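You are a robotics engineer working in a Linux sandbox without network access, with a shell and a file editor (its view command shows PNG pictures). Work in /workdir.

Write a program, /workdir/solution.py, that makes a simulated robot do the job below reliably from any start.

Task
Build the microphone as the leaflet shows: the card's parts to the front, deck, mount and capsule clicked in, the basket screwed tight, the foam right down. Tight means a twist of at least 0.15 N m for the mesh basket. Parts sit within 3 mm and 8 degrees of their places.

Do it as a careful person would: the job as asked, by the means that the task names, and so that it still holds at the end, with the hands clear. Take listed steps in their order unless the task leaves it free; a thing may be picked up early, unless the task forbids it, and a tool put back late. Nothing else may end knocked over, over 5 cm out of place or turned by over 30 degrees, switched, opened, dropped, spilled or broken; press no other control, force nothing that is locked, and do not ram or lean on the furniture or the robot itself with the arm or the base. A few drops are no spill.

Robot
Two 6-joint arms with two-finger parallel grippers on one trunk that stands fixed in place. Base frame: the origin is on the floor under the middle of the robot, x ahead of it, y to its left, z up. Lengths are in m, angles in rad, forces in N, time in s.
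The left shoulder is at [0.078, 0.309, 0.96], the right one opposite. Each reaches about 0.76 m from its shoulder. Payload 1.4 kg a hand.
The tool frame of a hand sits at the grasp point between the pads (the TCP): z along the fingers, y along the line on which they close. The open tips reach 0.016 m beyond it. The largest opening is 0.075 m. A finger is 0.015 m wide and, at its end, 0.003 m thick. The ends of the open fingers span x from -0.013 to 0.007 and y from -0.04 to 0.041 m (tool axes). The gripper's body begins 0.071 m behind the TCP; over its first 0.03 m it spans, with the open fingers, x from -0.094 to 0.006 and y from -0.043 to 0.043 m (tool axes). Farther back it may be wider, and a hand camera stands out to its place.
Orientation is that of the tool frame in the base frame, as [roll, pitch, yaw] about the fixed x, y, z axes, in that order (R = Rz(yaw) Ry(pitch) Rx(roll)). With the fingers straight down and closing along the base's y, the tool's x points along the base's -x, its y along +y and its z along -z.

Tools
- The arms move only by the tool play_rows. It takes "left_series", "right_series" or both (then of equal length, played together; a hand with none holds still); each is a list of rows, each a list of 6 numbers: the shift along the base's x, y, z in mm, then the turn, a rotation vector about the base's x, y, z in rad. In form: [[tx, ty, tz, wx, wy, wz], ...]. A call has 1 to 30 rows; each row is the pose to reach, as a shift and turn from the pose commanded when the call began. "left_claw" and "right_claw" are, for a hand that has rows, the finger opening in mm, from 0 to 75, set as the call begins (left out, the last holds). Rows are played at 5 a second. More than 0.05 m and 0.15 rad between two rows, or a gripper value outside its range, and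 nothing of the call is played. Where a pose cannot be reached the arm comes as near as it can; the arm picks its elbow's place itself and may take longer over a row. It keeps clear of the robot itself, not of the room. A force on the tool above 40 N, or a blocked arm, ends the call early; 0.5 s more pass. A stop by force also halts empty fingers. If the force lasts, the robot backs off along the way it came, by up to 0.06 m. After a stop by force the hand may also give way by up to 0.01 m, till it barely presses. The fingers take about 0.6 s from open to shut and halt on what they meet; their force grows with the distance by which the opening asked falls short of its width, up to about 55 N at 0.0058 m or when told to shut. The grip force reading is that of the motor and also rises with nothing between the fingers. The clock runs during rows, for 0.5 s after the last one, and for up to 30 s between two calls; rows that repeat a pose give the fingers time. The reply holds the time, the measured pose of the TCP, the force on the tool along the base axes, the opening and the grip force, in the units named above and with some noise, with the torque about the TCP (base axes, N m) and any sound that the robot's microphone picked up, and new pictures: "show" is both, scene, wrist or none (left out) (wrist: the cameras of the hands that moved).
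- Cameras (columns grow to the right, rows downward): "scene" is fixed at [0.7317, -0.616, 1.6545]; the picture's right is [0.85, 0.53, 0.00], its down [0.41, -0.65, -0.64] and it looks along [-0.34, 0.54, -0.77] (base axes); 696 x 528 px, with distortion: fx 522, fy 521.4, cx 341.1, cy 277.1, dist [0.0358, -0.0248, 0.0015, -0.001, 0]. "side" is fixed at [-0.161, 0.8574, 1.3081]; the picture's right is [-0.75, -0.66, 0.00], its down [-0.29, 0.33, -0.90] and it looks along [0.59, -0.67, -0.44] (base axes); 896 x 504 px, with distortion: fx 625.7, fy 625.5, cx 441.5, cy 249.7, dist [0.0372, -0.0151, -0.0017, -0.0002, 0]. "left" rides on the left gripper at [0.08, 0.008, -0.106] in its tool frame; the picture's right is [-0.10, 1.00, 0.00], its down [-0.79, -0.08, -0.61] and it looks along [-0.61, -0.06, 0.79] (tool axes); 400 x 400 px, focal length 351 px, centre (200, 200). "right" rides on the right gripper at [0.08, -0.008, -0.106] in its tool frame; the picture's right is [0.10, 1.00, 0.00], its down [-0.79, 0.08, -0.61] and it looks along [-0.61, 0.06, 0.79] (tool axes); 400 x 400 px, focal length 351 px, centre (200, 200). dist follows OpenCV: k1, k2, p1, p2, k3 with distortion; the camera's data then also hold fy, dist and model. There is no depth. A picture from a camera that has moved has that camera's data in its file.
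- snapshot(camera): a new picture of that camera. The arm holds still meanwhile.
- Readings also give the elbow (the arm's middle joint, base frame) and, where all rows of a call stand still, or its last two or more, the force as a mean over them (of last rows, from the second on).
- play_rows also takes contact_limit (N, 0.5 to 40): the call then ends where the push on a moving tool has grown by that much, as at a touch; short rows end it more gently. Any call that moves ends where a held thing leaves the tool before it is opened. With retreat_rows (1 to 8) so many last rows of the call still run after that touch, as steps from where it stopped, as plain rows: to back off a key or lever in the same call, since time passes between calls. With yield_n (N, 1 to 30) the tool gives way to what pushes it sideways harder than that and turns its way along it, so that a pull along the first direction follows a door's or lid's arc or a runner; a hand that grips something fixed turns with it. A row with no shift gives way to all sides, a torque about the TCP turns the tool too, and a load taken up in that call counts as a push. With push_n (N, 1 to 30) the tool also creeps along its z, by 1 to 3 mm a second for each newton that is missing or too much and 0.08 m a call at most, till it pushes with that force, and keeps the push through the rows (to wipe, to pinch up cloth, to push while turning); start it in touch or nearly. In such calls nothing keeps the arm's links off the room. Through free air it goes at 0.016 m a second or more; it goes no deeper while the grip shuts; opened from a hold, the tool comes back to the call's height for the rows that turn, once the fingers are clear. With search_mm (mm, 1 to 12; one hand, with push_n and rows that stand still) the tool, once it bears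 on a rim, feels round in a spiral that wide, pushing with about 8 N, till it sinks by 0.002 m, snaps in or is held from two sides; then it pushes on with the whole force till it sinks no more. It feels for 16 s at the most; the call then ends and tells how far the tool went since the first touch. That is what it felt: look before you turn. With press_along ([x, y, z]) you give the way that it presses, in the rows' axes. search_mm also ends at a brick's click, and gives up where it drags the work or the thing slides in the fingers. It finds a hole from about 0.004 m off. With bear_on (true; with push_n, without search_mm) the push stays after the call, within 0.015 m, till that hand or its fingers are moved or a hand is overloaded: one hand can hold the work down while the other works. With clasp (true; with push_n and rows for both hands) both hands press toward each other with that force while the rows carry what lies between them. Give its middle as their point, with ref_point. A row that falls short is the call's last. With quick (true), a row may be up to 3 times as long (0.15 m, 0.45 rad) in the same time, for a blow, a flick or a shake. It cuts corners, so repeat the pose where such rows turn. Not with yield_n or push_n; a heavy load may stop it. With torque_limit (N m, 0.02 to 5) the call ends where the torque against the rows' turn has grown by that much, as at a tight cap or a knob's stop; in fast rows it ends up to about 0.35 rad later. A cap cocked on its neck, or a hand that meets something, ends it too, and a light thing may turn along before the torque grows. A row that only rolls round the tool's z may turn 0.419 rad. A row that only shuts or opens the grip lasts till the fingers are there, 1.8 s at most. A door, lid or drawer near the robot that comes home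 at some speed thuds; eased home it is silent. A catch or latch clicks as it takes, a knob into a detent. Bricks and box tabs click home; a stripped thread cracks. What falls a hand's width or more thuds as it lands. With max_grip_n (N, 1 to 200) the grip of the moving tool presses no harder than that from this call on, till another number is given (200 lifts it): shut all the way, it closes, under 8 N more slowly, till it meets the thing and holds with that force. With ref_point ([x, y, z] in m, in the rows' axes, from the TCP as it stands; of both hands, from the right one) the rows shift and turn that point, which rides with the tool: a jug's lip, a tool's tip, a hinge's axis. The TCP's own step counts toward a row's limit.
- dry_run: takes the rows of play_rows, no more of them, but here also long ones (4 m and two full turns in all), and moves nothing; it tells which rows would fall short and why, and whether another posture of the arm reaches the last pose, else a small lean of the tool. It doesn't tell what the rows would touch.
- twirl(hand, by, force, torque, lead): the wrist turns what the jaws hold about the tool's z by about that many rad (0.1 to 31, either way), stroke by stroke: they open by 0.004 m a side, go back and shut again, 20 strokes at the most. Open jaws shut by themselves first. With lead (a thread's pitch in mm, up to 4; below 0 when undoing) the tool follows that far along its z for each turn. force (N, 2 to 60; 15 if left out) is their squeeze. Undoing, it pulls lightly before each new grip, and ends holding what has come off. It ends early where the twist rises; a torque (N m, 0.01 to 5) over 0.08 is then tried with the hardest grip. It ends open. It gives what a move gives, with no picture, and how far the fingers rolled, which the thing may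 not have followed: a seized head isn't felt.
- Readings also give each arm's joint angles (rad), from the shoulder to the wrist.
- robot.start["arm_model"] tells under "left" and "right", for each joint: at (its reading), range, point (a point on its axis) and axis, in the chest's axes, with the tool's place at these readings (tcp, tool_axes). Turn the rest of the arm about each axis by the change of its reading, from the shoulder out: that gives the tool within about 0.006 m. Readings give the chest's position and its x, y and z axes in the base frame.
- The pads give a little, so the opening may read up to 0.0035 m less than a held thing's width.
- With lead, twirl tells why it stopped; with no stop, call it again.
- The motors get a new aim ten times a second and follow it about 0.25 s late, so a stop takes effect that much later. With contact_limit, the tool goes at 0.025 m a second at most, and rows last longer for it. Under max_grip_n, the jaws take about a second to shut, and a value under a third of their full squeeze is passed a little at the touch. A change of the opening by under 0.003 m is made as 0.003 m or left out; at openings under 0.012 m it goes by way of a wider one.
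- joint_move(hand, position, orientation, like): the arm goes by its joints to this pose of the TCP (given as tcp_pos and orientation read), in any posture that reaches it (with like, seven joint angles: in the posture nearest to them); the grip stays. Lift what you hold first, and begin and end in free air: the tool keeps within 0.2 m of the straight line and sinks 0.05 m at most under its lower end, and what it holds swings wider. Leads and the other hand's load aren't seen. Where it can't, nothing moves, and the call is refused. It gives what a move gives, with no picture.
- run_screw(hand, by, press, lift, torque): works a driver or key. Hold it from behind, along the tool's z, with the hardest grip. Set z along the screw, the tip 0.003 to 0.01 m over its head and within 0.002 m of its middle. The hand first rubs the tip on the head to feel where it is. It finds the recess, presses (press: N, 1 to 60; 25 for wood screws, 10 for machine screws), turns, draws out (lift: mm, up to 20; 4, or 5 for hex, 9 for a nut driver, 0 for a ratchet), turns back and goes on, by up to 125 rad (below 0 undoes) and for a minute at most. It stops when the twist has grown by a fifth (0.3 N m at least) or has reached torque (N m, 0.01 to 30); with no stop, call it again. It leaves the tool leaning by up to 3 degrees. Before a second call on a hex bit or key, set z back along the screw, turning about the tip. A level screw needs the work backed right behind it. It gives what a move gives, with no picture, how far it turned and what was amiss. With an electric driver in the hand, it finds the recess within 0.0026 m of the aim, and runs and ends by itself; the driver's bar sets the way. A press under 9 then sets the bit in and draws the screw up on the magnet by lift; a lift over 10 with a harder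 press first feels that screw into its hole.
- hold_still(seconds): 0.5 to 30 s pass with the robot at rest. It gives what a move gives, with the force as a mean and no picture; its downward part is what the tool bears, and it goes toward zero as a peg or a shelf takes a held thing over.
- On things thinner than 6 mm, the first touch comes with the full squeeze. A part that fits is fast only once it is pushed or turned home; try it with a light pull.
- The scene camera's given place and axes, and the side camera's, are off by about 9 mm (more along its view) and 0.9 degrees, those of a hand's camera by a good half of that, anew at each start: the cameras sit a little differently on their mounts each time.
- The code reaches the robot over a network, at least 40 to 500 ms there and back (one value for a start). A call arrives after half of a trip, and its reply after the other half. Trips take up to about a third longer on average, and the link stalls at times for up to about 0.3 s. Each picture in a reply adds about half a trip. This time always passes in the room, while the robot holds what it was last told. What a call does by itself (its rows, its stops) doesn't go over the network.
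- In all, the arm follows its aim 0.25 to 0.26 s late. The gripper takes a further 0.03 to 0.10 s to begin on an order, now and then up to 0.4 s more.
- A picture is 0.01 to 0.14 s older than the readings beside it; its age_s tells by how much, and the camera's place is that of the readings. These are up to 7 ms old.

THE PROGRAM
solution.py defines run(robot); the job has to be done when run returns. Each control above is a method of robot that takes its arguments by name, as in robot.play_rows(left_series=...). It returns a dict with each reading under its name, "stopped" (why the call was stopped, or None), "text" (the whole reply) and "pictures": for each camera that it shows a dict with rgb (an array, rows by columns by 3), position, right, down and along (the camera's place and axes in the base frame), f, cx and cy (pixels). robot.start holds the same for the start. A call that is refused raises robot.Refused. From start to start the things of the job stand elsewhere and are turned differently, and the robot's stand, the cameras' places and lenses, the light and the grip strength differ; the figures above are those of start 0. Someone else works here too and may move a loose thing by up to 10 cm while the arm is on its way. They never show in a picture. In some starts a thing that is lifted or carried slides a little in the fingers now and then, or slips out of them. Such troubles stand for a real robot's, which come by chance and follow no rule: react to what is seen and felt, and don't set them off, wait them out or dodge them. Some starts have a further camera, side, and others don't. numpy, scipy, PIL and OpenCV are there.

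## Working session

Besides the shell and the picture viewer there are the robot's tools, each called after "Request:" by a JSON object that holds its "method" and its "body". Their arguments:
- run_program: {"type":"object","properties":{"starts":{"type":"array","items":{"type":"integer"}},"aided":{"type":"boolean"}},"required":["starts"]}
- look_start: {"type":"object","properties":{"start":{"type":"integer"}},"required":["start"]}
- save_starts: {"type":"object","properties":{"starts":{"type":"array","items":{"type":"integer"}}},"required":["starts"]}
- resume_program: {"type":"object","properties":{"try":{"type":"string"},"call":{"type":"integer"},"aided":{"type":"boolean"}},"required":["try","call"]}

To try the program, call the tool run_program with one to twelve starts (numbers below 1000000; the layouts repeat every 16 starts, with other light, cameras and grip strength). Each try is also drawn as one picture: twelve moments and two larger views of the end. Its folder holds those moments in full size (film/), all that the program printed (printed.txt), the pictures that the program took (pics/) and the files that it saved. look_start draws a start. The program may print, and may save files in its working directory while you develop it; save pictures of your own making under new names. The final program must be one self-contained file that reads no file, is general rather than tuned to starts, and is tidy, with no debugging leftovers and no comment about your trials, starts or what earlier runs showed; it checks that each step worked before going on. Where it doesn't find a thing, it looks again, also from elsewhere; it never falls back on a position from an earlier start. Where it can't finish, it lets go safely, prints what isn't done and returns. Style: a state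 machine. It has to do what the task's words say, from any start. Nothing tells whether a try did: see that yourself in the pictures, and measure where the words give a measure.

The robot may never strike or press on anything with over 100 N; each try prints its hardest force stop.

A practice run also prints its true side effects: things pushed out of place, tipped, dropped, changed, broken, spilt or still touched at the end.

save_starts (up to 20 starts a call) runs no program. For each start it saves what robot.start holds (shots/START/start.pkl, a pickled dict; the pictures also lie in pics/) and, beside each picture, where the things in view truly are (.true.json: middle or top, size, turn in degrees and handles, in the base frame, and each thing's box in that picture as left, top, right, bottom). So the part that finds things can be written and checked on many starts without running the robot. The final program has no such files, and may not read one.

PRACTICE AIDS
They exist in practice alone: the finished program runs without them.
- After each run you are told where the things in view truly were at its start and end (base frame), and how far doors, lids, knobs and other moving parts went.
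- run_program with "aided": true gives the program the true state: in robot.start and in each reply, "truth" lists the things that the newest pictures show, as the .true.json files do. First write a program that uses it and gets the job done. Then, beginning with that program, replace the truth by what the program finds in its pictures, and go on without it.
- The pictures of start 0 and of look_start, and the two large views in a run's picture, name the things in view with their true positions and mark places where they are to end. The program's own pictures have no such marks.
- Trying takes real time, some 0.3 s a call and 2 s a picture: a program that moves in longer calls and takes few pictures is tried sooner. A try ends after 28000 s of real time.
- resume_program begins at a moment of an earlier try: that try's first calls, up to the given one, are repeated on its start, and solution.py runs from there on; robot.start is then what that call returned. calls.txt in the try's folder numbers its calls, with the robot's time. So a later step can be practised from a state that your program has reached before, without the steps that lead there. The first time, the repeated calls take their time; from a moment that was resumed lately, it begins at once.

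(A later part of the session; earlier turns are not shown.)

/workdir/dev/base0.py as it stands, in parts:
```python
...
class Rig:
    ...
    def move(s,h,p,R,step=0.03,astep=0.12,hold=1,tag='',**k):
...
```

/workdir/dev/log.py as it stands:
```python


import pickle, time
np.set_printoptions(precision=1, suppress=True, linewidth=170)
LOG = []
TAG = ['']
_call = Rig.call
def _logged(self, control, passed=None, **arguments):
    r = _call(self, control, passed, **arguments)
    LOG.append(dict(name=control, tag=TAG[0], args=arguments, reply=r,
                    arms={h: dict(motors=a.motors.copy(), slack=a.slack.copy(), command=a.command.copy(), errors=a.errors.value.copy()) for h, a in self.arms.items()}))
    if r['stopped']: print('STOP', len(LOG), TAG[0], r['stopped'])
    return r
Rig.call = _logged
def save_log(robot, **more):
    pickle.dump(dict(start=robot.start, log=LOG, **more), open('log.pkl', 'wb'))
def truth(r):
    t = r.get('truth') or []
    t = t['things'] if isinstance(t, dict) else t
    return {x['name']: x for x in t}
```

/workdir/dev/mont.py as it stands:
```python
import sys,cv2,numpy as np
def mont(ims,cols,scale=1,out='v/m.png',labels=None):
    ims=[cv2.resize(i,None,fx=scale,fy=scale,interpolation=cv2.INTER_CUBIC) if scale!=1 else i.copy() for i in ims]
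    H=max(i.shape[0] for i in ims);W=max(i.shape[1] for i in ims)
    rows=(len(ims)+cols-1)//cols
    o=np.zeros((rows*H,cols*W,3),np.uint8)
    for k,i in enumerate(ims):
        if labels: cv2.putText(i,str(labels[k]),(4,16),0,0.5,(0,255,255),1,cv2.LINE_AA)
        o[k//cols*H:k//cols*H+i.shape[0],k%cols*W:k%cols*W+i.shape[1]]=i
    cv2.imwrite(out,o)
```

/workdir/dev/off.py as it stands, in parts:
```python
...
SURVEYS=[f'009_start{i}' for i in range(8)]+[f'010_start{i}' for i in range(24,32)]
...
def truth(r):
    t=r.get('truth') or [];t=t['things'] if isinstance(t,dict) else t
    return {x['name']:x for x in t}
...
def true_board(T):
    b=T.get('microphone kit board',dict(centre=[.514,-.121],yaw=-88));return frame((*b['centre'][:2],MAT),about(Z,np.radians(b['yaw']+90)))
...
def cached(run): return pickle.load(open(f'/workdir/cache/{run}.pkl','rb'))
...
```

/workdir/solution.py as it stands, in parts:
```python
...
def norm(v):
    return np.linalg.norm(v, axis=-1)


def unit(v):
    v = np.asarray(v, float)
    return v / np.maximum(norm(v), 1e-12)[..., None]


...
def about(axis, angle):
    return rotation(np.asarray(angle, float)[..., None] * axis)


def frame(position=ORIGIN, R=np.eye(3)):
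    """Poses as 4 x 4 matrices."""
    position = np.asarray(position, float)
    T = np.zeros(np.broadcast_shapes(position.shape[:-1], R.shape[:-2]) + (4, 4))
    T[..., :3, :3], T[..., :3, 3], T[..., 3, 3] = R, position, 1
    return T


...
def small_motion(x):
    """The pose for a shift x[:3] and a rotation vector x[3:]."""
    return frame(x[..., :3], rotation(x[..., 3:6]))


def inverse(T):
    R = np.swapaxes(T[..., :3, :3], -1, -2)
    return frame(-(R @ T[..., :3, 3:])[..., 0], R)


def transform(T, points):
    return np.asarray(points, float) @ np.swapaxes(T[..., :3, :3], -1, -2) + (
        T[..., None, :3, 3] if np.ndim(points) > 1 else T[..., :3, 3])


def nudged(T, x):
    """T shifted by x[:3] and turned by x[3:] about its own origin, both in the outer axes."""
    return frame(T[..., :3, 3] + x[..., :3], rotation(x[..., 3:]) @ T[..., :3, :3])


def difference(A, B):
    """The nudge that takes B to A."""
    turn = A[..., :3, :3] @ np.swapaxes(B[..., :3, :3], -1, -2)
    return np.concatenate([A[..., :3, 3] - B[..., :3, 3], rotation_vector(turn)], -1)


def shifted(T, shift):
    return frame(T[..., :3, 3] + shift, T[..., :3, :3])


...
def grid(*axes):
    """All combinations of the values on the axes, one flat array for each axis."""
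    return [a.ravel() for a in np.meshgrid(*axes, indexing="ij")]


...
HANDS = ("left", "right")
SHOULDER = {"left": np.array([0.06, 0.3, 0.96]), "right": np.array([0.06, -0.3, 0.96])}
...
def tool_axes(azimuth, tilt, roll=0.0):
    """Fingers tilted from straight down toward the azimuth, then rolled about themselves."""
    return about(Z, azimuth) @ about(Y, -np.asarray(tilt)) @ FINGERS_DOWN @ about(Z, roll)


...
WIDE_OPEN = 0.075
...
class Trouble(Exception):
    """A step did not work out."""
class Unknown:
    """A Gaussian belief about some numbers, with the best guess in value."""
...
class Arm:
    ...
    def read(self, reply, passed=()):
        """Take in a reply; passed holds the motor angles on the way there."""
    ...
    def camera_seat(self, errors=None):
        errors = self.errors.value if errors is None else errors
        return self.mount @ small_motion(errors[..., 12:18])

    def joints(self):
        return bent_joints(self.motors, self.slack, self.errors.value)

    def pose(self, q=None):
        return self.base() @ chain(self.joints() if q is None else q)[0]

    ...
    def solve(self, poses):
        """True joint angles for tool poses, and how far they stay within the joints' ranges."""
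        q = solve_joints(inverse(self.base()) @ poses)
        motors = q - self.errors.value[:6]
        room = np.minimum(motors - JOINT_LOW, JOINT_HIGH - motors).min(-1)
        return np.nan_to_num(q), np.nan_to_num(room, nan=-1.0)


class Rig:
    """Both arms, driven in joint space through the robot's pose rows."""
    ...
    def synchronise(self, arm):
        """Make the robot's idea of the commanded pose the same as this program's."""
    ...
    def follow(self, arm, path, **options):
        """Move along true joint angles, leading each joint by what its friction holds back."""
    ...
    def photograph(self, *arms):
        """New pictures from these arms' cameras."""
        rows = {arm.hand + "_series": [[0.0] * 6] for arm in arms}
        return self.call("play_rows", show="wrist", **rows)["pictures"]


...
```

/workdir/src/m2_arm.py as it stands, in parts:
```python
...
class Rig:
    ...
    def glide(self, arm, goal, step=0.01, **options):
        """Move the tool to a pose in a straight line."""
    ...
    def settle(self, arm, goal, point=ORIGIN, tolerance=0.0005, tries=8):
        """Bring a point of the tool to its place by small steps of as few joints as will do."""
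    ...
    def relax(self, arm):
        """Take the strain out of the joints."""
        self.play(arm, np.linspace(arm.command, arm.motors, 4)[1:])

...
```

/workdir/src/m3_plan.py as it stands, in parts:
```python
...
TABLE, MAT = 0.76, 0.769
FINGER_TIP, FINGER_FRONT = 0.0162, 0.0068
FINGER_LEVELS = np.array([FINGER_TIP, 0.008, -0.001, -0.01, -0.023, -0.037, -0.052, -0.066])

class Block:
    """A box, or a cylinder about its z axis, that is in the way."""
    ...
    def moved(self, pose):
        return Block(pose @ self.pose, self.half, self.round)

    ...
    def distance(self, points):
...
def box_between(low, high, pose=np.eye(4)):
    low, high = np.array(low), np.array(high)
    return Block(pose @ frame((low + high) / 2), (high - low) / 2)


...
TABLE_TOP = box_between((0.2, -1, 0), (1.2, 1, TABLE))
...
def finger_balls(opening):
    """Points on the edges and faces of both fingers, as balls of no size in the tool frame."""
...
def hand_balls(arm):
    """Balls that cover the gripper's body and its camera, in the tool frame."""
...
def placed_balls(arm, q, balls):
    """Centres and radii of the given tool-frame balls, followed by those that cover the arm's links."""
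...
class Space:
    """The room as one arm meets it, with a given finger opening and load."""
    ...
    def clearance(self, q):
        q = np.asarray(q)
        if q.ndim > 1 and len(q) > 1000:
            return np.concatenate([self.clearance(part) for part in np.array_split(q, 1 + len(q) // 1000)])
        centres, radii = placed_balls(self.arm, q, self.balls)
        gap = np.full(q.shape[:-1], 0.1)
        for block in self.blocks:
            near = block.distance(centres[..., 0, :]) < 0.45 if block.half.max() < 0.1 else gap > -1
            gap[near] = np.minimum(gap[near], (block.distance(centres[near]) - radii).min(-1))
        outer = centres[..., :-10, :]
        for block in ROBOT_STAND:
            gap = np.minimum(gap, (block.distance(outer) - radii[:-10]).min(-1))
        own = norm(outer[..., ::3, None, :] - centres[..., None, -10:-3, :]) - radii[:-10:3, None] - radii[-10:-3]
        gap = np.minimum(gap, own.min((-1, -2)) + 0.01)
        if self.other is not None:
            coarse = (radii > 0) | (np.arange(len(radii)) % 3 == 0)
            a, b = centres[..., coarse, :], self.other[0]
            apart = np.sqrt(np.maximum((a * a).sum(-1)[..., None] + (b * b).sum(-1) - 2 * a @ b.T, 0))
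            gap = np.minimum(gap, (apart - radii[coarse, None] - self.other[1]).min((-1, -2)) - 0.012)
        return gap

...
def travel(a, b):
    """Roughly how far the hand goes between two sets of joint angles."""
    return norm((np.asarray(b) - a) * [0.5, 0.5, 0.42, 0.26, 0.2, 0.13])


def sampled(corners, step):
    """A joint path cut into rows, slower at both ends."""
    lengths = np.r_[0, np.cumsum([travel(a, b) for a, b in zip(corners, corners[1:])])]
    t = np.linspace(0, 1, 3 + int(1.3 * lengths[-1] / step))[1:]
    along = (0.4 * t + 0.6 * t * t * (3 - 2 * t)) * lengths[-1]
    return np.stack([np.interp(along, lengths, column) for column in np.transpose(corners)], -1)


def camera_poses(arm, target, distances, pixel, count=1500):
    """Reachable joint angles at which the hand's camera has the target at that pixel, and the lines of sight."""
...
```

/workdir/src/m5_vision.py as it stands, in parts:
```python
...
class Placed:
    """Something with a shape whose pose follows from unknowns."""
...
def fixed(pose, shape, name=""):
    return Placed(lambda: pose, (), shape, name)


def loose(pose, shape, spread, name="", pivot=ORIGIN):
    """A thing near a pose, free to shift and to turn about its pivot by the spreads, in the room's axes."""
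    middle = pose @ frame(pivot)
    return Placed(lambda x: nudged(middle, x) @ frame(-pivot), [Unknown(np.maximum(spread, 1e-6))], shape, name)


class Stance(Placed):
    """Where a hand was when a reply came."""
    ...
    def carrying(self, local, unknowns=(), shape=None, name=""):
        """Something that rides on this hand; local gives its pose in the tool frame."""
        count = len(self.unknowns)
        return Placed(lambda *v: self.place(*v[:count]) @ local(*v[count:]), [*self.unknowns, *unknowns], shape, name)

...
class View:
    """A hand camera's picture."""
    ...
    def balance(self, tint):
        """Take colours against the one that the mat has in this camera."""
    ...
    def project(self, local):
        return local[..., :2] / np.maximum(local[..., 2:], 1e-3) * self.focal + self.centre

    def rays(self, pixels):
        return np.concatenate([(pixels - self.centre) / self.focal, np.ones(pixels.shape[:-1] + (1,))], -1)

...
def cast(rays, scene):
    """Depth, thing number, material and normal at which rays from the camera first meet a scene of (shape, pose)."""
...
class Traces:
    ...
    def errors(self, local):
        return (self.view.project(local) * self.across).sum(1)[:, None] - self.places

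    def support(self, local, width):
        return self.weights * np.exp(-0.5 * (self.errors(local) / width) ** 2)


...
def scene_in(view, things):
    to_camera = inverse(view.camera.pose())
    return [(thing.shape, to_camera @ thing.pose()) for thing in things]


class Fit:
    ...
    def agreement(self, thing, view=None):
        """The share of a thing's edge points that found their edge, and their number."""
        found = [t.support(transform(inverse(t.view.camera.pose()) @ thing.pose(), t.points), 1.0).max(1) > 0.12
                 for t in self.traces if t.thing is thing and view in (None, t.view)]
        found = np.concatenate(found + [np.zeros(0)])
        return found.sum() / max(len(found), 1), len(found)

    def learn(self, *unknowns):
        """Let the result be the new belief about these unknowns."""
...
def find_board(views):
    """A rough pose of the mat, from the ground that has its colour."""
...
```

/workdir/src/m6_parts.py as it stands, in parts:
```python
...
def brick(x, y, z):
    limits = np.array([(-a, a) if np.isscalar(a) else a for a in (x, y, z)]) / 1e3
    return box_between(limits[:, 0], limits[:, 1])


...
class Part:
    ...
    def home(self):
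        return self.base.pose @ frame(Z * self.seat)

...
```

```bash
cd /workdir && python3 - <<'E'
s=open('src/m3_plan.py').read()
s=s.replace("FINGER_LEVELS = np.array([FINGER_TIP, 0.008, -0.001, -0.01, -0.023, -0.037, -0.052, -0.066])","FINGER_LEVELS = np.array([16.2, 12, 8, 3.5, -1, -5.5, -10, -16, -24, -36, -51, -66]) / 1e3")
old=s[s.index("        gap = np.full(q.shape[:-1], 0.1)"):s.index("        outer = centres")]
new='''        gap = np.full(q.shape[:-1], 0.05)
        for group in (radii == 0, radii > 0):
            points = centres[..., group, :]
            middle = points.mean(-2)
            reach = norm(points - middle[..., None, :]).max(-1) + radii[group].max()
            for block in self.blocks:
                near = block.distance(middle) - reach < gap
                gap[near] = np.minimum(gap[near], (block.distance(points[near]) - radii[group]).min(-1))
'''
s=s.replace(old,new)
s=s.replace("""            coarse = (radii > 0) | (np.arange(len(radii)) % 3 == 0)""","""            coarse = (radii > 0) | (np.arange(len(radii)) % 4 == 0)""")
s=s.replace("outer[..., ::3, None, :]","outer[..., ::4, None, :]").replace("radii[:-10:3, None]","radii[:-10:4, None]")
open('src/m3_plan.py','w').write(s)
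E
cat > src/m7_bench.py <<'E'


# ----------------------------------------------------------------------------- the bench

UNSEEN_ROOM = [TABLE_TOP, box_between((0.29, -1, 0), (1.2, 1, 0.9)), box_between((0.38, 0.15, 0), (1.2, 1, 1.03))]
BOARD_HULL = [brick(100, 280, (-50, 0)), brick(6.6, 21, (0, 24.5)).moved(frame(RACK_PLACE)),
              brick(9, 12, (0, 11.6)).moved(frame(HOLDER_PLACE))]
AT_REST = np.array([0.004, 0.004, 0.0004, 0.004, 0.004, 0.08])
IN_HAND = np.array([0.003, 0.0005, 0.003, 0.03, 0.08, 0.03])
IN_PLACE = np.array([0.0003, 0.0003, 0.0004, 0.004, 0.004, 0.01])
FOOT_SLIDE = np.array([0.002, 0.002, 0.0002, 0.002, 0.002, 0.03])


class Bench:
    """What is known about the things on the bench, kept up to date from the hands' cameras."""

    def __init__(self, rig):
        self.rig = rig
        self.tint = {hand: MAT_COLOUR for hand in HANDS}
        self.board = None
        self.furniture = UNSEEN_ROOM
        self.parts = kit()
        self.foot = self.parts[0]
        self.built = [self.foot]

    def holder(self, part):
        return next((arm for arm in self.rig.arms.values() if arm.held is part), None)

    def standing(self, without=()):
        """The parts whose places are known and that no hand holds."""
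        return [p for p in self.parts if p.pose is not None and p not in without and not self.holder(p)]

    def blocks(self, without=()):
        return self.furniture + [block.moved(part.pose) for part in self.standing(without) for block in part.hull]

    @staticmethod
    def load(arm):
        return arm.held.balls(arm.grip) if arm.held else None

    def body(self, arm, q=None):
        """Balls that cover an arm with what it holds."""
        balls = [finger_balls(arm.opening)[::4], hand_balls(arm)] + [self.load(arm)] * bool(arm.held)
        return placed_balls(arm, arm.joints() if q is None else q, np.vstack(balls))

    def space(self, arm, without=()):
        return Space(arm, self.blocks(without), self.body(self.rig.other(arm)), load=self.load(arm))

    def fixtures(self):
        return [fixed(self.board, BOARD), fixed(self.board @ frame(RACK_PLACE), RACK),
                fixed(self.board @ frame(HOLDER_PLACE), HOLDER)]

    def views(self, *arms):
        """New views from these arms, and the stances of both."""
        pictures = self.rig.photograph(*arms)
        stances = {arm: Stance(arm) for arm in self.rig.arms.values()}
        return [View(stances[arm], pictures[arm.hand], self.tint[arm.hand]) for arm in arms], stances

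    def placings(self, stances, spreads):
        """Every part as a thing to fit: in a hand, on the foot, or at rest; spreads gives their freedom."""
        foot_shift = Unknown(FOOT_SLIDE)
        things = {}
        for part in self.parts:
            arm = self.holder(part)
            if arm:
                things[part] = stances[arm].carrying(lambda x, grip=arm.grip: small_motion(x) @ grip,
                                                     [Unknown(spreads.get(part, IN_HAND))], part.shape)
            elif part.pose is not None:
                own = loose(part.pose, part.shape, spreads.get(part, IN_PLACE * (part is not self.foot)),
                            pivot=part.shape.centre)
                things[part] = own if part not in self.built else Placed(
                    lambda x, y, place=own.place, foot=self.foot.pose: nudged(foot, x) @ inverse(foot) @ place(y),
                    [foot_shift, *own.unknowns], part.shape)
        return things

    def examine(self, arms, parts, spreads=None, stages=(14, 7, 4, 2.5)):
        """Look from these arms and correct the poses of these parts. Returns how well each one matched."""
        views, stances = self.views(*arms)
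        things = self.placings(stances, spreads or {})
        board, *fixtures = self.fixtures()
        fingers = {arm: stance.fingers() for arm, stance in stances.items()}
        matched = [things[part] for part in parts]
        hiding = fixtures + [thing for part, thing in things.items() if part not in parts]
        sights = [(view, [board, *matched, *fingers[arm], *(fingers[self.rig.other(arm)] if len(arms) > 1 else ())],
                   hiding + ([] if len(arms) > 1 else fingers[self.rig.other(arm)])) for arm, view in zip(arms, views)]
        unknowns = [u for thing in (*(stances[arm] for arm in arms), *matched) for u in thing.unknowns]
        fit = Fit(sights, unknowns, stages)
        for arm in arms:
            arm.trim = small_motion(stances[arm].unknowns[1].value)
        for part, thing in things.items():
            arm = self.holder(part)
            if arm:
                arm.grip = inverse(stances[arm].pose()) @ thing.pose()
            else:
                part.pose = thing.pose()
        self.last = fit, sights
        return {part: fit.agreement(things[part]) for part in parts}
E
cat > src/m8_choose.py <<'E'


# ----------------------------------------------------------------------------- choosing holds

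SPARE_OPENING, RELEASE_OPENING = 0.016, 0.01
STANDOFF, LIFT, HOVER = 0.05, 0.04, 0.012
STEEPEST_PUSH = np.radians(31)


def backed_off(tools, distance):
    """Tool poses drawn away from a part, half upward and half backward."""
    return shifted(tools, unit(Z - tools[..., :3, 2]) * distance)


class Transfer:
    """An arm, one of a part's holds, and where the part goes with it: a pose, or a turn in its home."""

    def __init__(self, arm, hold, goal, cost, home=False, through=False):
        self.arm, self.hold, self.goal, self.cost, self.home, self.through = arm, hold, goal, cost, home, through


class Chooser:
    """Finds the arm and the hold for a part's next move."""

    def __init__(self, bench, part):
        self.bench, self.part = bench, part
        self.arms = list(bench.rig.arms.values())
        self.blocks = bench.blocks([part])

    def _rate(self, arm, stages, wanted):
        """What it costs to pass through the stages, each a table of tool poses by hold with the fingers' play."""
        solved = [arm.solve(tools) for tools, _ in stages]
        room = np.min([room for _, room in solved], 0)
        usable = wanted & (room > 0.08)
        gap = np.full(room.shape, 0.02)
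        for (q, _), (_, play) in zip(solved, stages):
            for width in np.unique(self.part.widths):
                rows = usable & (self.part.widths == width)
                if rows.any():
                    space = Space(arm, self.blocks, opening=min(width + play, WIDE_OPEN))
                    gap[rows] = np.minimum(gap[rows], space.clearance(q[rows]))
            usable &= gap > 0.0008
        return np.where(usable, 0.12 / np.maximum(room, 0.08) + 0.002 / (np.abs(gap) + 0.002), np.inf)

    def resting(self, arm, poses, wanted=True):
        """Costs of taking the part up from these poses, or of putting it down there, by pose and hold."""
        tools = poses[:, None] @ self.part.holds
        stages = [(backed_off(tools, d), SPARE_OPENING) for d in (0, 0.015, STANDOFF)] + [(shifted(tools, Z * LIFT), 0)]
        return self._rate(arm, stages, wanted) + self.part.penalties + 0.5 * (1 + tools[..., 2, 2])

    def homing(self, arm, wanted=True):
        """Costs of bringing the part to its home, by turn and hold, and which of them can press it right in."""
        part = self.part
        tools = (part.home() @ part.turns)[:, None] @ part.holds
        lean = np.arccos(np.clip(-tools[..., 2, 2], -1, 1))
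        upright = wanted & ((part.turns[:, None] @ part.holds)[..., 2, 3] > part.shape.centre[2] - 0.012)
        costs = []
        for rise, allowed in ((0, upright & (lean < STEEPEST_PUSH)), (part.engaged, upright)):
            low = shifted(tools, Z * rise)
            stages = [(low, 0), (low, RELEASE_OPENING), (backed_off(low, 0.04), RELEASE_OPENING),
                      (shifted(tools, Z * (part.entry + HOVER)), 0)]
            costs.append(self._rate(arm, stages, allowed) + 1.5 * np.minimum(lean, 0.8) ** 2)
        through = np.isfinite(costs[0])
        return np.where(through, costs[0], costs[1] + 3), through

    def straight_home(self, pose):
        best = None
        for arm in self.arms:
            taking = self.resting(arm, pose[None])[0]
            costs, through = self.homing(arm, np.isfinite(taking))
            turn, hold = np.unravel_index((costs + taking).argmin(), costs.shape)
            cost = costs[turn, hold] + taking[hold]
            if cost < (best.cost if best else np.inf):
                best = Transfer(arm, hold, self.part.turns[turn], cost, True, through[turn, hold])
        return best

    def to_one_of(self, poses, costs):
        """The cheapest way to put the part down in one of these poses, which have costs of their own."""
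        best = None
        for arm in self.arms:
            taking = self.resting(arm, self.part.pose[None])[0]
            total = self.resting(arm, poses, np.isfinite(taking) & np.isfinite(costs)[:, None]) + taking + costs[:, None]
            goal, hold = np.unravel_index(total.argmin(), total.shape)
            if total[goal, hold] < (best.cost if best else np.inf):
                best = Transfer(arm, hold, poses[goal], total[goal, hold])
        return best
E
cat > src/m9_hands.py <<'E'


# ----------------------------------------------------------------------------- handling

PARKED = {hand: frame((0.24, 0.38 * np.sign(SHOULDER[hand][1]), 1.0), tool_axes(0, 0.1)) for hand in HANDS}


class Hands:
    """The things that the arms can do with a part."""

    def __init__(self, bench):
        self.bench, self.rig = bench, bench.rig

    def go(self, arm, q, without=(), clear_way=True):
        """Move by a free route; the other arm makes way if it has to."""
        route = self.bench.space(arm, without).route(arm.joints(), q)
        if route is None and clear_way:
            self.park(self.rig.other(arm))
            route = self.bench.space(arm, without).route(arm.joints(), q)
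        if route is None:
            raise Trouble("there is no free route")
        if self.rig.follow(arm, sampled(route, 0.025 if arm.held else 0.04)):
            raise Trouble("a move was stopped")

    def reach(self, arm, pose):
        q, room = arm.solve(pose)
        if room < 0:
            raise Trouble("a pose is out of reach")
        self.go(arm, q)

    def park(self, arm):
        q = arm.solve(PARKED[arm.hand])[0]
        if travel(arm.joints(), q) > 0.03:
            self.go(arm, q, clear_way=False)

    def watch(self, arm, point, poses):
        """Bring the other hand's camera to see a point from aside, clear of this arm at these poses."""
        watcher = self.rig.other(arm)
        q, sight = camera_poses(watcher, point, (0.15, 0.27), (200, 150), 5000)
        eyes = (watcher.pose(q) @ watcher.camera_seat())[:, :3, 3]
        bodies = [self.bench.body(arm, arm.solve(pose)[0]) for pose in poses]
        other = tuple(np.concatenate(part) for part in zip(*bodies))
        own_sight = unit((point - transform(poses[0], arm.camera_seat()[:3, 3]))[:2])
        cost = (8 * norm(eyes - point) + 2.5 * (unit(sight[:, :2]) @ own_sight) ** 2 + 4 * (sight[:, 2] + 0.42) ** 2
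                + 0.5 * travel(watcher.joints(), q))
        order = np.argsort(cost)[:400]
        order = order[Space(watcher, self.bench.blocks(), other).clearance(q[order]) > 0.02]
        if not len(order):
            raise Trouble("the other hand finds no place to look from")
        self.go(watcher, q[order[0]], clear_way=False)
        return watcher

    def take(self, part, arm, hold):
        """Grip a part with one of its holds."""
        width = part.widths[hold]
        self.rig.grip(arm, WIDE_OPEN)
        self.reach(arm, backed_off(part.pose @ part.holds[hold], STANDOFF))
        print('seen', self.bench.examine([arm], [part], {part: AT_REST})[part])
        self.rig.grip(arm, width + SPARE_OPENING)
        tool = part.pose @ part.holds[hold]
        self.rig.glide(arm, backed_off(tool, 0.008))
        self.rig.settle(arm, backed_off(tool, 0.006), Z * 0.01, 0.0015)
        self.rig.glide(arm, tool, 0.003)
        print('settled', self.rig.settle(arm, tool, Z * 0.01, 0.0008) * 1e3)
        grip = inverse(arm.pose()) @ part.pose
        self.rig.grip(arm, 0, part.squeeze)
        print('width', arm.opening, width)
        if abs(arm.opening - width + 0.0015) > 0.004:
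            raise Trouble(f"the fingers missed the {part.name}")
        arm.held, arm.grip = part, shifted(grip, -Y * transform(grip, part.holds[hold][:3, 3])[1])

    def lift(self, arm, height=LIFT):
        if self.rig.glide(arm, shifted(arm.pose(), Z * height), 0.006, free=False):
            raise Trouble("a move was stopped")

    def let_go(self, arm, play=RELEASE_OPENING):
        part = arm.held
        part.pose = arm.pose() @ arm.grip
        self.rig.relax(arm)
        self.rig.grip(arm, arm.opening + play + 0.002)
        arm.held = None
        self.rig.glide(arm, backed_off(arm.pose(), STANDOFF), 0.007)

    def put(self, arm, pose):
        """Set the held part down."""
        part = arm.held
        self.reach(arm, shifted(pose @ inverse(arm.grip), Z * 0.025))
        print('held', self.bench.examine([arm], [part])[part])
        tool = pose @ inverse(arm.grip)
        self.rig.glide(arm, shifted(tool, Z * 0.004), 0.005)
        self.rig.settle(arm, shifted(tool, Z * 0.003), arm.grip[:3, 3], 0.0015)
        self.rig.glide(arm, shifted(tool, -Z * 0.003), 0.002, free=False)
        self.let_go(arm, SPARE_OPENING)
        part.pose = pose
E
cat > dev/aid.py <<'E'


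NAMES={'foot':'microphone foot','card':'circuit card','tube':'body tube','deck':'capsule deck','mount':'capsule mount','capsule':'microphone capsule','basket':'mesh basket','foam':'foam hood'}
def true_pose(t,fix=np.eye(4)):
    h=t['size'][2];R=about(Z,np.radians(t['yaw']))@about(X,np.radians(t['tilt']))
    return fix@frame(t['centre'],R)@frame((0,.0057*(t['name']=='circuit card'),-h/2))
def open_view(camera, points):
    local = transform(inverse(camera), points)
    u, v = np.moveaxis(local[..., :2] / np.maximum(local[..., 2:], 1e-3) * 351 + 200, -1, 0)
    inside = (local[..., 2] > 0) & (np.abs(u - 200) < 180) & (v > 20)
    return inside & ((v < 150) | ((np.abs(u - 200) < 70) & (v < 290))), norm(local)
def aided_survey(bench,hands):
    rig=bench.rig;views=[];T=truth(rig.robot.start)
    def shot(arm):
        views.extend(bench.views(arm)[0]);T.update(truth(rig.reply))
    for arm in rig.arms.values(): rig.synchronise(arm)
    for arm in rig.arms.values(): hands.park(arm)
    for hand, t in (('right', (.45, .0)), ('left', (.45, -.12))):
        arm = rig.arms[hand]; s = np.sign(SHOULDER[hand][1])
        q, sight = camera_poses(arm, np.array([*t, MAT]), (0.42, 0.5), (200, 110), 6000)
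        cam = arm.pose(q) @ arm.camera_seat()
        cost = -(sight @ unit([.3, -s, -1.1])) * 3 + np.abs(cam[:, 2, 0]) + 10 * (bench.space(arm).clearance(q) < 0.03)
        hands.go(arm, q[cost.argmin()]);shot(arm)
        if hand == 'right': hands.park(arm)
    b=find_board(views)[0][:3,3]
    x, y = grid(np.linspace(-.13, .13, 9), np.linspace(-.39, .39, 27))
    cells = np.c_[x + b[0], y + b[1], 0 * x + .79];seen = np.zeros(len(cells))
    for hand in HANDS:
        arm = rig.arms[hand]; s = np.sign(SHOULDER[hand][1])
        q = np.vstack([camera_poses(arm, c, (0.27, 0.42), (200, 95), 300)[0] for c in cells[y * s > -.12][::7]])
        q = q[bench.space(arm).clearance(q) > 0.03]
        cam = arm.pose(q) @ arm.camera_seat()
        vis, dist = open_view(cam, cells)
        worth = vis * np.minimum(1, 0.34 / dist) ** 4 * (cam[:, 2, 3:] - .79 > .55 * dist) * np.where(y * s > -.05, 1, .3)
        for k in range(5):
            i = (worth @ 0.3 ** seen / 10 - travel(arm.joints(), q)).argmax()
            hands.go(arm, q[i]); seen += worth[i];shot(arm)
        hands.park(arm)
    board=loose(find_board(views)[0],BOARD,[.03,.03,0,0,0,.05])
    sights=[(v,[board,*v.stance.fingers()],[]) for v in views];U=[u for v in views for u in v.stance.unknowns]
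    Fit(sights,U+board.unknowns,(45,25,12,6,3))
    bench.board=board.pose()
    u,w=grid(np.arange(4,400,8),np.arange(4,LOWEST_ROW,8))
    for hand in HANDS:
        own=[s for s in sights if s[0].stance.arm.hand==hand]
        bench.tint[hand]=np.median(np.vstack([v.rgb[w,u][cast(v.rays(np.c_[u,w]),scene_in(v,th))[2]==1] for v,th,_ in own]),0)
        for v,_,_ in own: v.balance(bench.tint[hand])
    Fit(sights,U,(3,2.5)).learn(*(a.errors for a in rig.arms.values()))
    tb=T['microphone kit board'];bench.fix=bench.board@inverse(frame((*tb['centre'][:2],MAT),about(Z,np.radians(tb['yaw']+90))))
    for p in bench.parts: p.pose=true_pose(T[NAMES[p.name]],bench.fix)
    lf=T['microphone leaflet'];L=bench.fix@frame((*lf['centre'][:2],TABLE),about(Z,np.radians(lf['yaw']+90)))
    bench.furniture=[TABLE_TOP,*(b.moved(bench.board) for b in BOARD_HULL),brick((135,500),600,(-50,65)).moved(bench.board),brick(100,215,(0,270)).moved(L)]
def dump(bench,name):
    robot=bench.rig.robot;reply=bench.rig.reply;last=bench.__dict__.pop('last',None)
    P=bench.parts;A=bench.rig.arms
    pickle.dump(dict(calls=len(LOG),tint=bench.tint,board=bench.board,fix=getattr(bench,'fix',None),furniture=[(b.pose,b.half,b.round) for b in bench.furniture],poses=[p.pose for p in P],built=[P.index(p) for p in bench.built],
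      arms={h:dict({k:v for k,v in a.__dict__.items() if k not in('errors','held')},E=a.errors.__dict__,H=P.index(a.held) if a.held else None) for h,a in A.items()}),open(name+'.state','wb'))
    print('CHECKPOINT',name,len(LOG))
def restore(bench,s):
    P=bench.parts;bench.tint,bench.board,bench.fix=s['tint'],s['board'],s['fix'];bench.furniture=[Block(*b) for b in s['furniture']];bench.built=[P[i] for i in s['built']]
    for p,T in zip(P,s['poses']): p.pose=T
    for h,a in bench.rig.arms.items():
        d=dict(s['arms'][h]);a.errors.__dict__.update(d.pop('E'));k=d.pop('H');a.held=None if k is None else P[k];a.__dict__.update(d)
_examine=Bench.examine
SHOT=[0]
def _drawn(self,arms,parts,*a,**k):
    r=_examine(self,arms,parts,*a,**k);fit,sights=self.last;ims=[]
    for view,_,_ in sights:
        im=cv2.resize((255*(view.rgb[...,::-1]/255.)**.7).astype(np.uint8),None,fx=2,fy=2,interpolation=cv2.INTER_CUBIC)
        for tr in fit.traces:
            if tr.view is view:
                loc=transform(inverse(view.camera.pose())@tr.thing.pose(),tr.points);ok=tr.support(loc,1.).max(1)>.12
                for p,o in zip(view.project(loc),ok): cv2.circle(im,tuple(np.round(((p+.5)*2-.5)*4).astype(int).tolist()),3,(0,255,0) if o else (255,0,255),-1,cv2.LINE_AA,2)
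        ims.append(cv2.rotate(im[:640],cv2.ROTATE_180))
    cv2.imwrite(f'ex{len(LOG):04d}.jpg',np.hstack(ims),[1,92]);return r
Bench.examine=_drawn
E
cat > dev/e6.py <<'E'


def run(robot):
    rig=Rig(robot);bench=Bench(rig);hands=Hands(bench)
    try:
        aided_survey(bench,hands);dump(bench,'survey');t=time.process_time()
        foot=bench.foot
        y,yaw=grid(np.array([-.04,0,.04]),np.radians([-90]))
        poses=bench.board@frame(np.c_[0*y-.034,y,0*y],about(Z,yaw))
        plan=Chooser(bench,foot).to_one_of(poses,np.abs(poses[:,1,3])*10)
        print(plan.arm.hand,plan.cost,np.degrees(foot.tilts[plan.hold]),time.process_time()-t)
        hands.take(foot,plan.arm,plan.hold);z=plan.arm.pose()[2,3];print('force',plan.arm.force)
        hands.lift(plan.arm,.03);print('lifted',(plan.arm.pose()[2,3]-z)*1e3,plan.arm.force)
        hands.put(plan.arm,plan.goal)
        print(bench.examine([plan.arm],[foot])[foot],difference(foot.pose,plan.goal)*1e3)
        dump(bench,'foot')
    finally:
        save_log(robot)
E
cat > b.sh <<'E'
#!/bin/bash
# usage: b.sh dev/eN.py [statefile]
cd /workdir; cat src/m*.py dev/log.py dev/aid.py > solution.py
if [ -n "$2" ]; then python3 -c "
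import base64,sys,pickle;b=open('$2','rb').read();print('import base64\nSTATE=pickle.loads(base64.b64decode(%r))'%base64.b64encode(b));print('calls',pickle.loads(b)['calls'],file=sys.stderr)" >> solution.py; else echo "STATE=None" >> solution.py; fi
cat $1 >> solution.py; python3 -c "exec(open('solution.py').read())"
E
chmod +x b.sh; ./b.sh dev/e6.py
cat > dev/t14.py <<'E'
# planner check on the cached surveys
exec(open('dev/off.py').read());exec(open('dev/log.py').read());exec(open('dev/aid.py').read())
class R: pass
for k,run in enumerate(SURVEYS):
    if len(sys.argv)>1 and str(k) not in sys.argv[1:]: continue
    c=cached(run);r=R();r.start=pickle.load(open(f'shots/{k}/start.pkl','rb'));rig=Rig(r);bench=Bench(rig);T=c['T'];bench.board=true_board(T)
    for p in bench.parts: p.pose=true_pose(T[NAMES[p.name]])
    lf=T['microphone leaflet'];L=frame((*lf['centre'][:2],TABLE),about(Z,np.radians(lf['yaw']+90)))
    bench.furniture=[TABLE_TOP,*(b.moved(bench.board) for b in BOARD_HULL),brick((135,500),600,(-50,65)).moved(bench.board),brick(100,215,(0,270)).moved(L)]
    t=time.time();foot=bench.foot;y,yaw=grid(np.array([-.04,0,.04]),np.radians([-90 if bench.parts[1].pose[2,2]>.9 else 90]))
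    poses=bench.board@frame(np.c_[0*y-.034,y,0*y],about(Z,yaw));plan=Chooser(bench,foot).to_one_of(poses,np.abs(poses[:,1,3])*10)
    out=[f'{k:2d} foot '+(f'{plan.arm.hand[0]}{np.degrees(foot.tilts[plan.hold]):.0f}' if plan else '---')];foot.pose=poses[np.abs(poses[:,1,3]).argmin()];out.append(str((foot.pose[:2,3]*100).round()))
    for p in bench.parts[1:]:
        plan=Chooser(bench,p).straight_home(p.pose);out.append(p.name+('' if p.pose[2,2]>.9 else '_')+' '+(f'{plan.arm.hand[0]}{np.degrees(p.tilts[plan.hold]):.0f}{"" if plan.through else "*"}({plan.cost:.1f})' if plan else '---'));p.pose=p.home();bench.built.append(p)
    print(' '.join(out),round(time.time()-t))
E
export OMP_NUM_THREADS=1 OPENBLAS_NUM_THREADS=1; python3 dev/t14.py 0 1 2 3 4 5 6 7 > /tmp/a & python3 dev/t14.py 8 9 10 11 12 13 14 15 >/tmp/b; wait; cat /tmp/a /tmp/b
```

```text
 0 foot l50 [48. -8.] card_ --- tube l40*(4.6) deck l30(1.7) mount r30(1.5) capsule r30(1.1) basket_ --- foam r30(1.3) 1
 1 foot l50 [49.  0.] card_ --- tube l30(1.2) deck l30(1.5) mount l30(1.4) capsule r30(1.5) basket_ --- foam r40*(4.4) 1
 2 foot --- [42. -0.] card l30*(4.3) tube_ --- deck l20(1.3) mount l20(1.4) capsule_ --- basket r30(1.2) foam r30(1.3) 1
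 3 foot l30 [37.  1.] card l30*(4.1) tube r20(1.0) deck l20(1.2) mount_ l70*(5.4) capsule_ r80*(5.6) basket r30(1.1) foam r30(1.3) 2
 4 foot l50 [ 37. -14.] card r10(1.8) tube r30(1.1) deck r20(1.3) mount r20(1.1) capsule_ r60*(5.1) basket r20(1.1) foam r20(1.2) 2
 5 foot --- [45.  2.] card_ --- tube_ l50*(5.1) deck l20(1.3) mount l30(1.4) capsule_ r70*(5.2) basket_ --- foam r30(1.4) 1
 6 foot l30 [42. -0.] card l30*(4.3) tube l30(1.1) deck l20(1.3) mount l30(1.4) capsule_ --- basket r30(1.2) foam r30(1.3) 1
 7 foot r50 [48.  0.] card_ --- tube r30(1.2) deck l30(1.5) mount_ --- capsule r30(1.3) basket_ --- foam r30(2.1) 1
 8 foot --- [ 43. -12.] card_ --- tube r20(1.2) deck r30(1.5) mount r20(1.2) capsule_ --- basket r30(1.2) foam r30(1.2) 1
 9 foot l40 [44. -6.] card_ --- tube l30(1.3) deck l30(1.5) mount_ l60*(5.3) capsule r20(1.1) basket_ r80*(5.0) foam r30(1.2) 1
10 foot r40 [48. -2.] card_ --- tube l30(1.4) deck l30(1.5) mount_ --- capsule r30(1.2) basket r30(1.4) foam r30(1.4) 1
11 foot l40 [43.  0.] card_ --- tube l30(1.1) deck l20(1.3) mount l20(1.4) capsule r30(1.2) basket r30(1.2) foam r30(1.3) 2
12 foot r40 [48. -8.] card_ --- tube l40*(4.5) deck l30(1.8) mount_ l90*(5.5) capsule r30(1.1) basket_ r80*(5.1) foam r30(1.3) 1
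13 foot l40 [38.  1.] card_ --- tube_ --- deck l20(1.3) mount l20(1.3) capsule l30(1.2) basket_ --- foam l30(1.2) 1
14 foot r30 [37. -6.] card_ l30*(4.7) tube l30(1.1) deck l20(1.3) mount r20(1.3) capsule r20(1.1) basket_ r90*(5.2) foam r30(1.3) 1
15 foot l40 [43. -1.] card l30*(4.4) tube l40*(4.5) deck l20(1.3) mount_ l80*(5.5) capsule_ --- basket_ r80*(5.0) foam r30(1.3) 1
```

Request:
{"method": "run_program", "body": {"starts": [6], "aided": true}}

```text
start 6: the program ran to its end; ended at 146 s after 57 calls; force stops 0; side effects: none; picture: runs/011_start6/film.png
truly, at the start (base frame, m): microphone foot middle [0.423, 0.021, 0.833], turned -115.0 degrees; circuit card middle [0.401, 0.167, 0.802], turned -89.0 degrees; body tube middle [0.505, 0.145, 0.809], turned -155.0 degrees; foam hood middle [0.433, -0.189, 0.801], turned -144.0 degrees; capsule deck middle [0.491, 0.258, 0.78], turned -89.0 degrees; capsule mount middle [0.406, 0.258, 0.783], turned -89.0 degrees; microphone capsule middle [0.419, -0.125, 0.774], turned 134.0 degrees; mesh basket middle [0.5, -0.096, 0.804], turned -89.0 degrees; microphone kit board middle [0.454, 0.038, 0.779], turned -89.0 degrees; cassette deck power switch middle [0.659, 0.21, 0.835], turned to 0.0 degrees (shut 0.0, open 50.0); cassette deck rewind button middle [0.645, 0.135, 0.826], slid to -0.0 (shut 0.0, open 0.002); cassette deck play button middle [0.645, 0.095, 0.826], slid to -0.0 (shut 0.0, open 0.002); cassette deck forward button middle [0.645, 0.055, 0.826], slid to -0.0 (shut 0.0, open 0.002); cable tester test button middle [0.642, 0.395, 0.807], slid to -0.0 (shut 0.0, open 0.002); disc writer verify button middle [0.63, -0.353, 0.802], slid to -0.0 (shut 0.0, open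 0.002); drum sampler erase button middle [0.635, -0.525, 0.807], slid to -0.0 (shut 0.0, open 0.002)
truly, at the end (base frame, m): microphone foot middle [0.407, 0.019, 0.833], turned -90.0 degrees; circuit card middle [0.401, 0.167, 0.802], turned -89.0 degrees; body tube middle [0.506, 0.144, 0.809], turned -155.0 degrees; foam hood middle [0.433, -0.19, 0.801], turned -144.0 degrees; capsule deck middle [0.491, 0.258, 0.78], turned -89.0 degrees; capsule mount middle [0.406, 0.257, 0.783], turned -89.0 degrees; microphone capsule middle [0.419, -0.125, 0.774], turned 134.0 degrees; mesh basket middle [0.5, -0.097, 0.804], turned -89.0 degrees; microphone kit board middle [0.454, 0.038, 0.779], turned -89.0 degrees; cassette deck stop button middle [0.645, 0.015, 0.826], slid to -0.0 (shut 0.0, open 0.002); cassette deck dub button middle [0.645, -0.025, 0.826], slid to -0.0 (shut 0.0, open 0.002); cassette deck forward button middle [0.645, 0.055, 0.826], slid to -0.0 (shut 0.0, open 0.002); cassette deck play button middle [0.645, 0.095, 0.826], slid to -0.0 (shut 0.0, open 0.002); cassette deck rewind button middle [0.645, 0.135, 0.826], slid to -0.0 (shut 0.0, open 0.002); cassette deck input knob middle [0.66, -0.095, 0.831], turned to 162.0 degrees (shut 0.0, open 270.0); battery drawer middle [0.532, 0.025, 0.638], slid to 0.0 (shut 0.0, open 0.336)
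truly, parts that move: cassette deck power switch turns from 0 (shut) to 50 (open) degrees: 0 at the start, 0 to 0 on the way, 0 at the end; cassette deck rewind button slides from 0 (shut) to 2 (open) mm: -0 at the start, -0 to -0 on the way, -0 at the end; cassette deck play button slides from 0 (shut) to 2 (open) mm: -0 at the start, -0 to -0 on the way, -0 at the end; cassette deck forward button slides from 0 (shut) to 2 (open) mm: -0 at the start, -0 to -0 on the way, -0 at the end; cable tester test button slides from 0 (shut) to 2 (open) mm: -0 at the start, -0 to -0 on the way, -0 at the end; disc writer verify button slides from 0 (shut) to 2 (open) mm: -0 at the start, -0 to -0 on the way, -0 at the end; drum sampler erase button slides from 0 (shut) to 2 (open) mm: -0 at the start, -0 to -0 on the way, -0 at the end; microphone drawer slides from 0 (shut) to 336 (open) mm: 0 at the start, 0 to 0 on the way, 0 at the end
CHECKPOINT survey 32
left 0.6452762913676776 29.999999999999996 0.07434624800000122
seen (np.float64(0.8975609756097561), 410)
settled 0.38823576649798164
width 0.037 0.0368
force [-0.1 -0.2 -0.2]
lifted 4.586273617202763 [ 0.9  0.3 -9.5]
held (np.float64(0.8223684210526315), 608)
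(np.float64(0.09913793103448276), 464) [ 0.1 -0.1  0.   0.5 -0.2  5.5]
CHECKPOINT foot 57
```

```bash
cd /workdir && ls runs/011_start6 && python3 - <<'E'
exec(open('dev/off.py').read())
fs=sorted(glob.glob('runs/011_start6/ex*.jpg'));mont([cv2.resize(cv2.imread(f),None,fx=.55,fy=.55,interpolation=cv2.INTER_AREA) for f in fs],3,1,'v/a.png')
d=load('011_start6')
for i,l in enumerate(d['log'][32:],33):
    r=l['reply'];print(i,np.array(r['left_tcp_pos'])*1e3,r['left_contact_force'],r['left_grip_width'],r['left_gripper_force'],(l['arms']['left']['command']-l['arms']['left']['motors'])*1e3,r['clock'],[k for k in r if 'sound' in k])
E
```

```text
calls.txt
ex0035.jpg
ex0043.jpg
ex0057.jpg
film
film.png
foot.state
log.pkl
pics
printed.txt
solution.py
survey.state
33 [ 239.8  381.3 1001.5] [-1.1, -0.3, -0.5] 0.075 0.2 [-1.6  7.2  2.2  2.9  0.2 -1.1] 96.6 []
34 [400.   20.8 937.6] [-0.6, 0.5, -1.0] 0.075 0.0 [1069.9 -521.5  232.1  760.3  133.9  622.3] 103.0 []
35 [400.   20.8 937.6] [-0.7, 0.5, -0.9] 0.075 0.1 [ 1.1  3.9 -9.  -2.  -0.5  3.8] 103.9 []
36 [400.2  21.  937.7] [0.3, -0.8, -0.1] 0.0529 0.1 [ 0.6  4.1 -8.9 -2.  -0.5  3.5] 105.5 []
37 [417.1  15.4 901. ] [2.7, -2.8, 1.6] 0.0529 0.0 [-11.6 -85.  -40.6 127.1   7.8  12.8] 108.0 []
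38 [416.4  16.3 896.4] [-1.0, -0.4, -0.2] 0.0529 0.1 [  0.2 -11.1   9.5  -5.1   1.6   0.4] 109.5 []
39 [417.   15.5 891.1] [-1.3, -0.6, 0.4] 0.0529 0.2 [ -0.8  -4.  -20.8  31.6  -4.   -7.4] 111.5 []
40 [416.5  15.1 890.9] [-0.1, -0.2, -0.2] 0.037 41.1 [ 0.9  2.1 -3.2  3.4 -1.7 -2.1] 113.1 []
41 [402.4  25.  893.2] [0.9, 0.3, -9.5] 0.037 40.2 [   1.6    4.4   33.4 -122.1   -6.7    1.6] 115.7 []
42 [398.3   3.2 893.5] [-1.2, 2.6, -5.2] 0.037 40.7 [  90.8 -150.3  154.5 -227.   229.4  492.2] 119.3 []
43 [398.3   3.2 893.5] [-0.4, 2.0, -5.1] 0.037 40.1 [ -6.8 -21.6 -27.5 -44.1 -10.5  -0.5] 120.2 []
44 [402.5   3.8 892.4] [-2.3, 2.6, 1.4] 0.037 40.6 [-27.1 -53.2  24.3 -86.9 -45.2  -1. ] 123.4 []
45 [402.    2.8 892.4] [-0.3, 1.2, 1.4] 0.037 41.8 [  1.4   5.4  -8.6 -73.3  14.5  -2.4] 125.0 []
46 [401.3   1.8 892.7] [0.7, 1.3, 1.4] 0.037 40.4 [  0.3  -1.1   0.5 -79.7  18.3   0.1] 126.5 []
47 [400.3   0.8 892.8] [0.0, 0.3, 0.6] 0.037 40.6 [  4.1  -0.3  -1.  -78.7  24.5   2.3] 128.0 []
48 [400.8   1.1 892.7] [-1.8, 0.6, 2.6] 0.037 40.7 [ -6.7  -0.4  -0.7 -76.    3.  -11.5] 129.5 []
49 [401.7   1.8 892.7] [-0.4, -0.3, 1.9] 0.037 40.5 [ -8.   -0.2  -0.4 -77.4   9.3  -2.6] 131.2 []
50 [400.1   0.1 892.6] [-0.3, 0.2, 2.4] 0.037 40.2 [  6.4  -0.6  -1.3 -77.3  23.8   2.9] 132.7 []
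51 [401.    0.7 892.3] [0.8, -1.1, 2.6] 0.037 40.3 [ -7.8  -1.2  -0.9 -73.4   5.5 -11.3] 134.1 []
52 [400.3  -0.5 892.6] [0.7, 0.9, 1.7] 0.037 40.7 [  0.9  -0.8  -0.  -75.9  21.2   2.4] 135.6 []
53 [403.6   2.5 891.7] [-2.7, 1.4, 5.4] 0.037 40.3 [-26.9   0.8  -3.4 -64.9 -28.2 -28.9] 139.9 []
54 [403.8   3.5 892. ] [-0.8, 1.8, -0.1] 0.037 40.6 [ -5.2  13.2   7.  -87.7   4.6 -13.9] 141.2 []
55 [402.7   5.1 891.7] [0.2, -0.6, 0.2] 0.0548 0.0 [ -2.5   0.    1.7 -11.7   0.5  -2. ] 142.3 []
56 [393.   -1.7 936.5] [3.3, -4.7, 1.2] 0.0548 0.2 [  28.7   35.2  126.  -176.6   22.    37.4] 145.3 []
57 [393.5  -0.9 936.3] [3.9, -5.8, 0.8] 0.0548 0.0 [  5.3 -17.    7.8  10.2  16.7  15.2] 146.2 []
```

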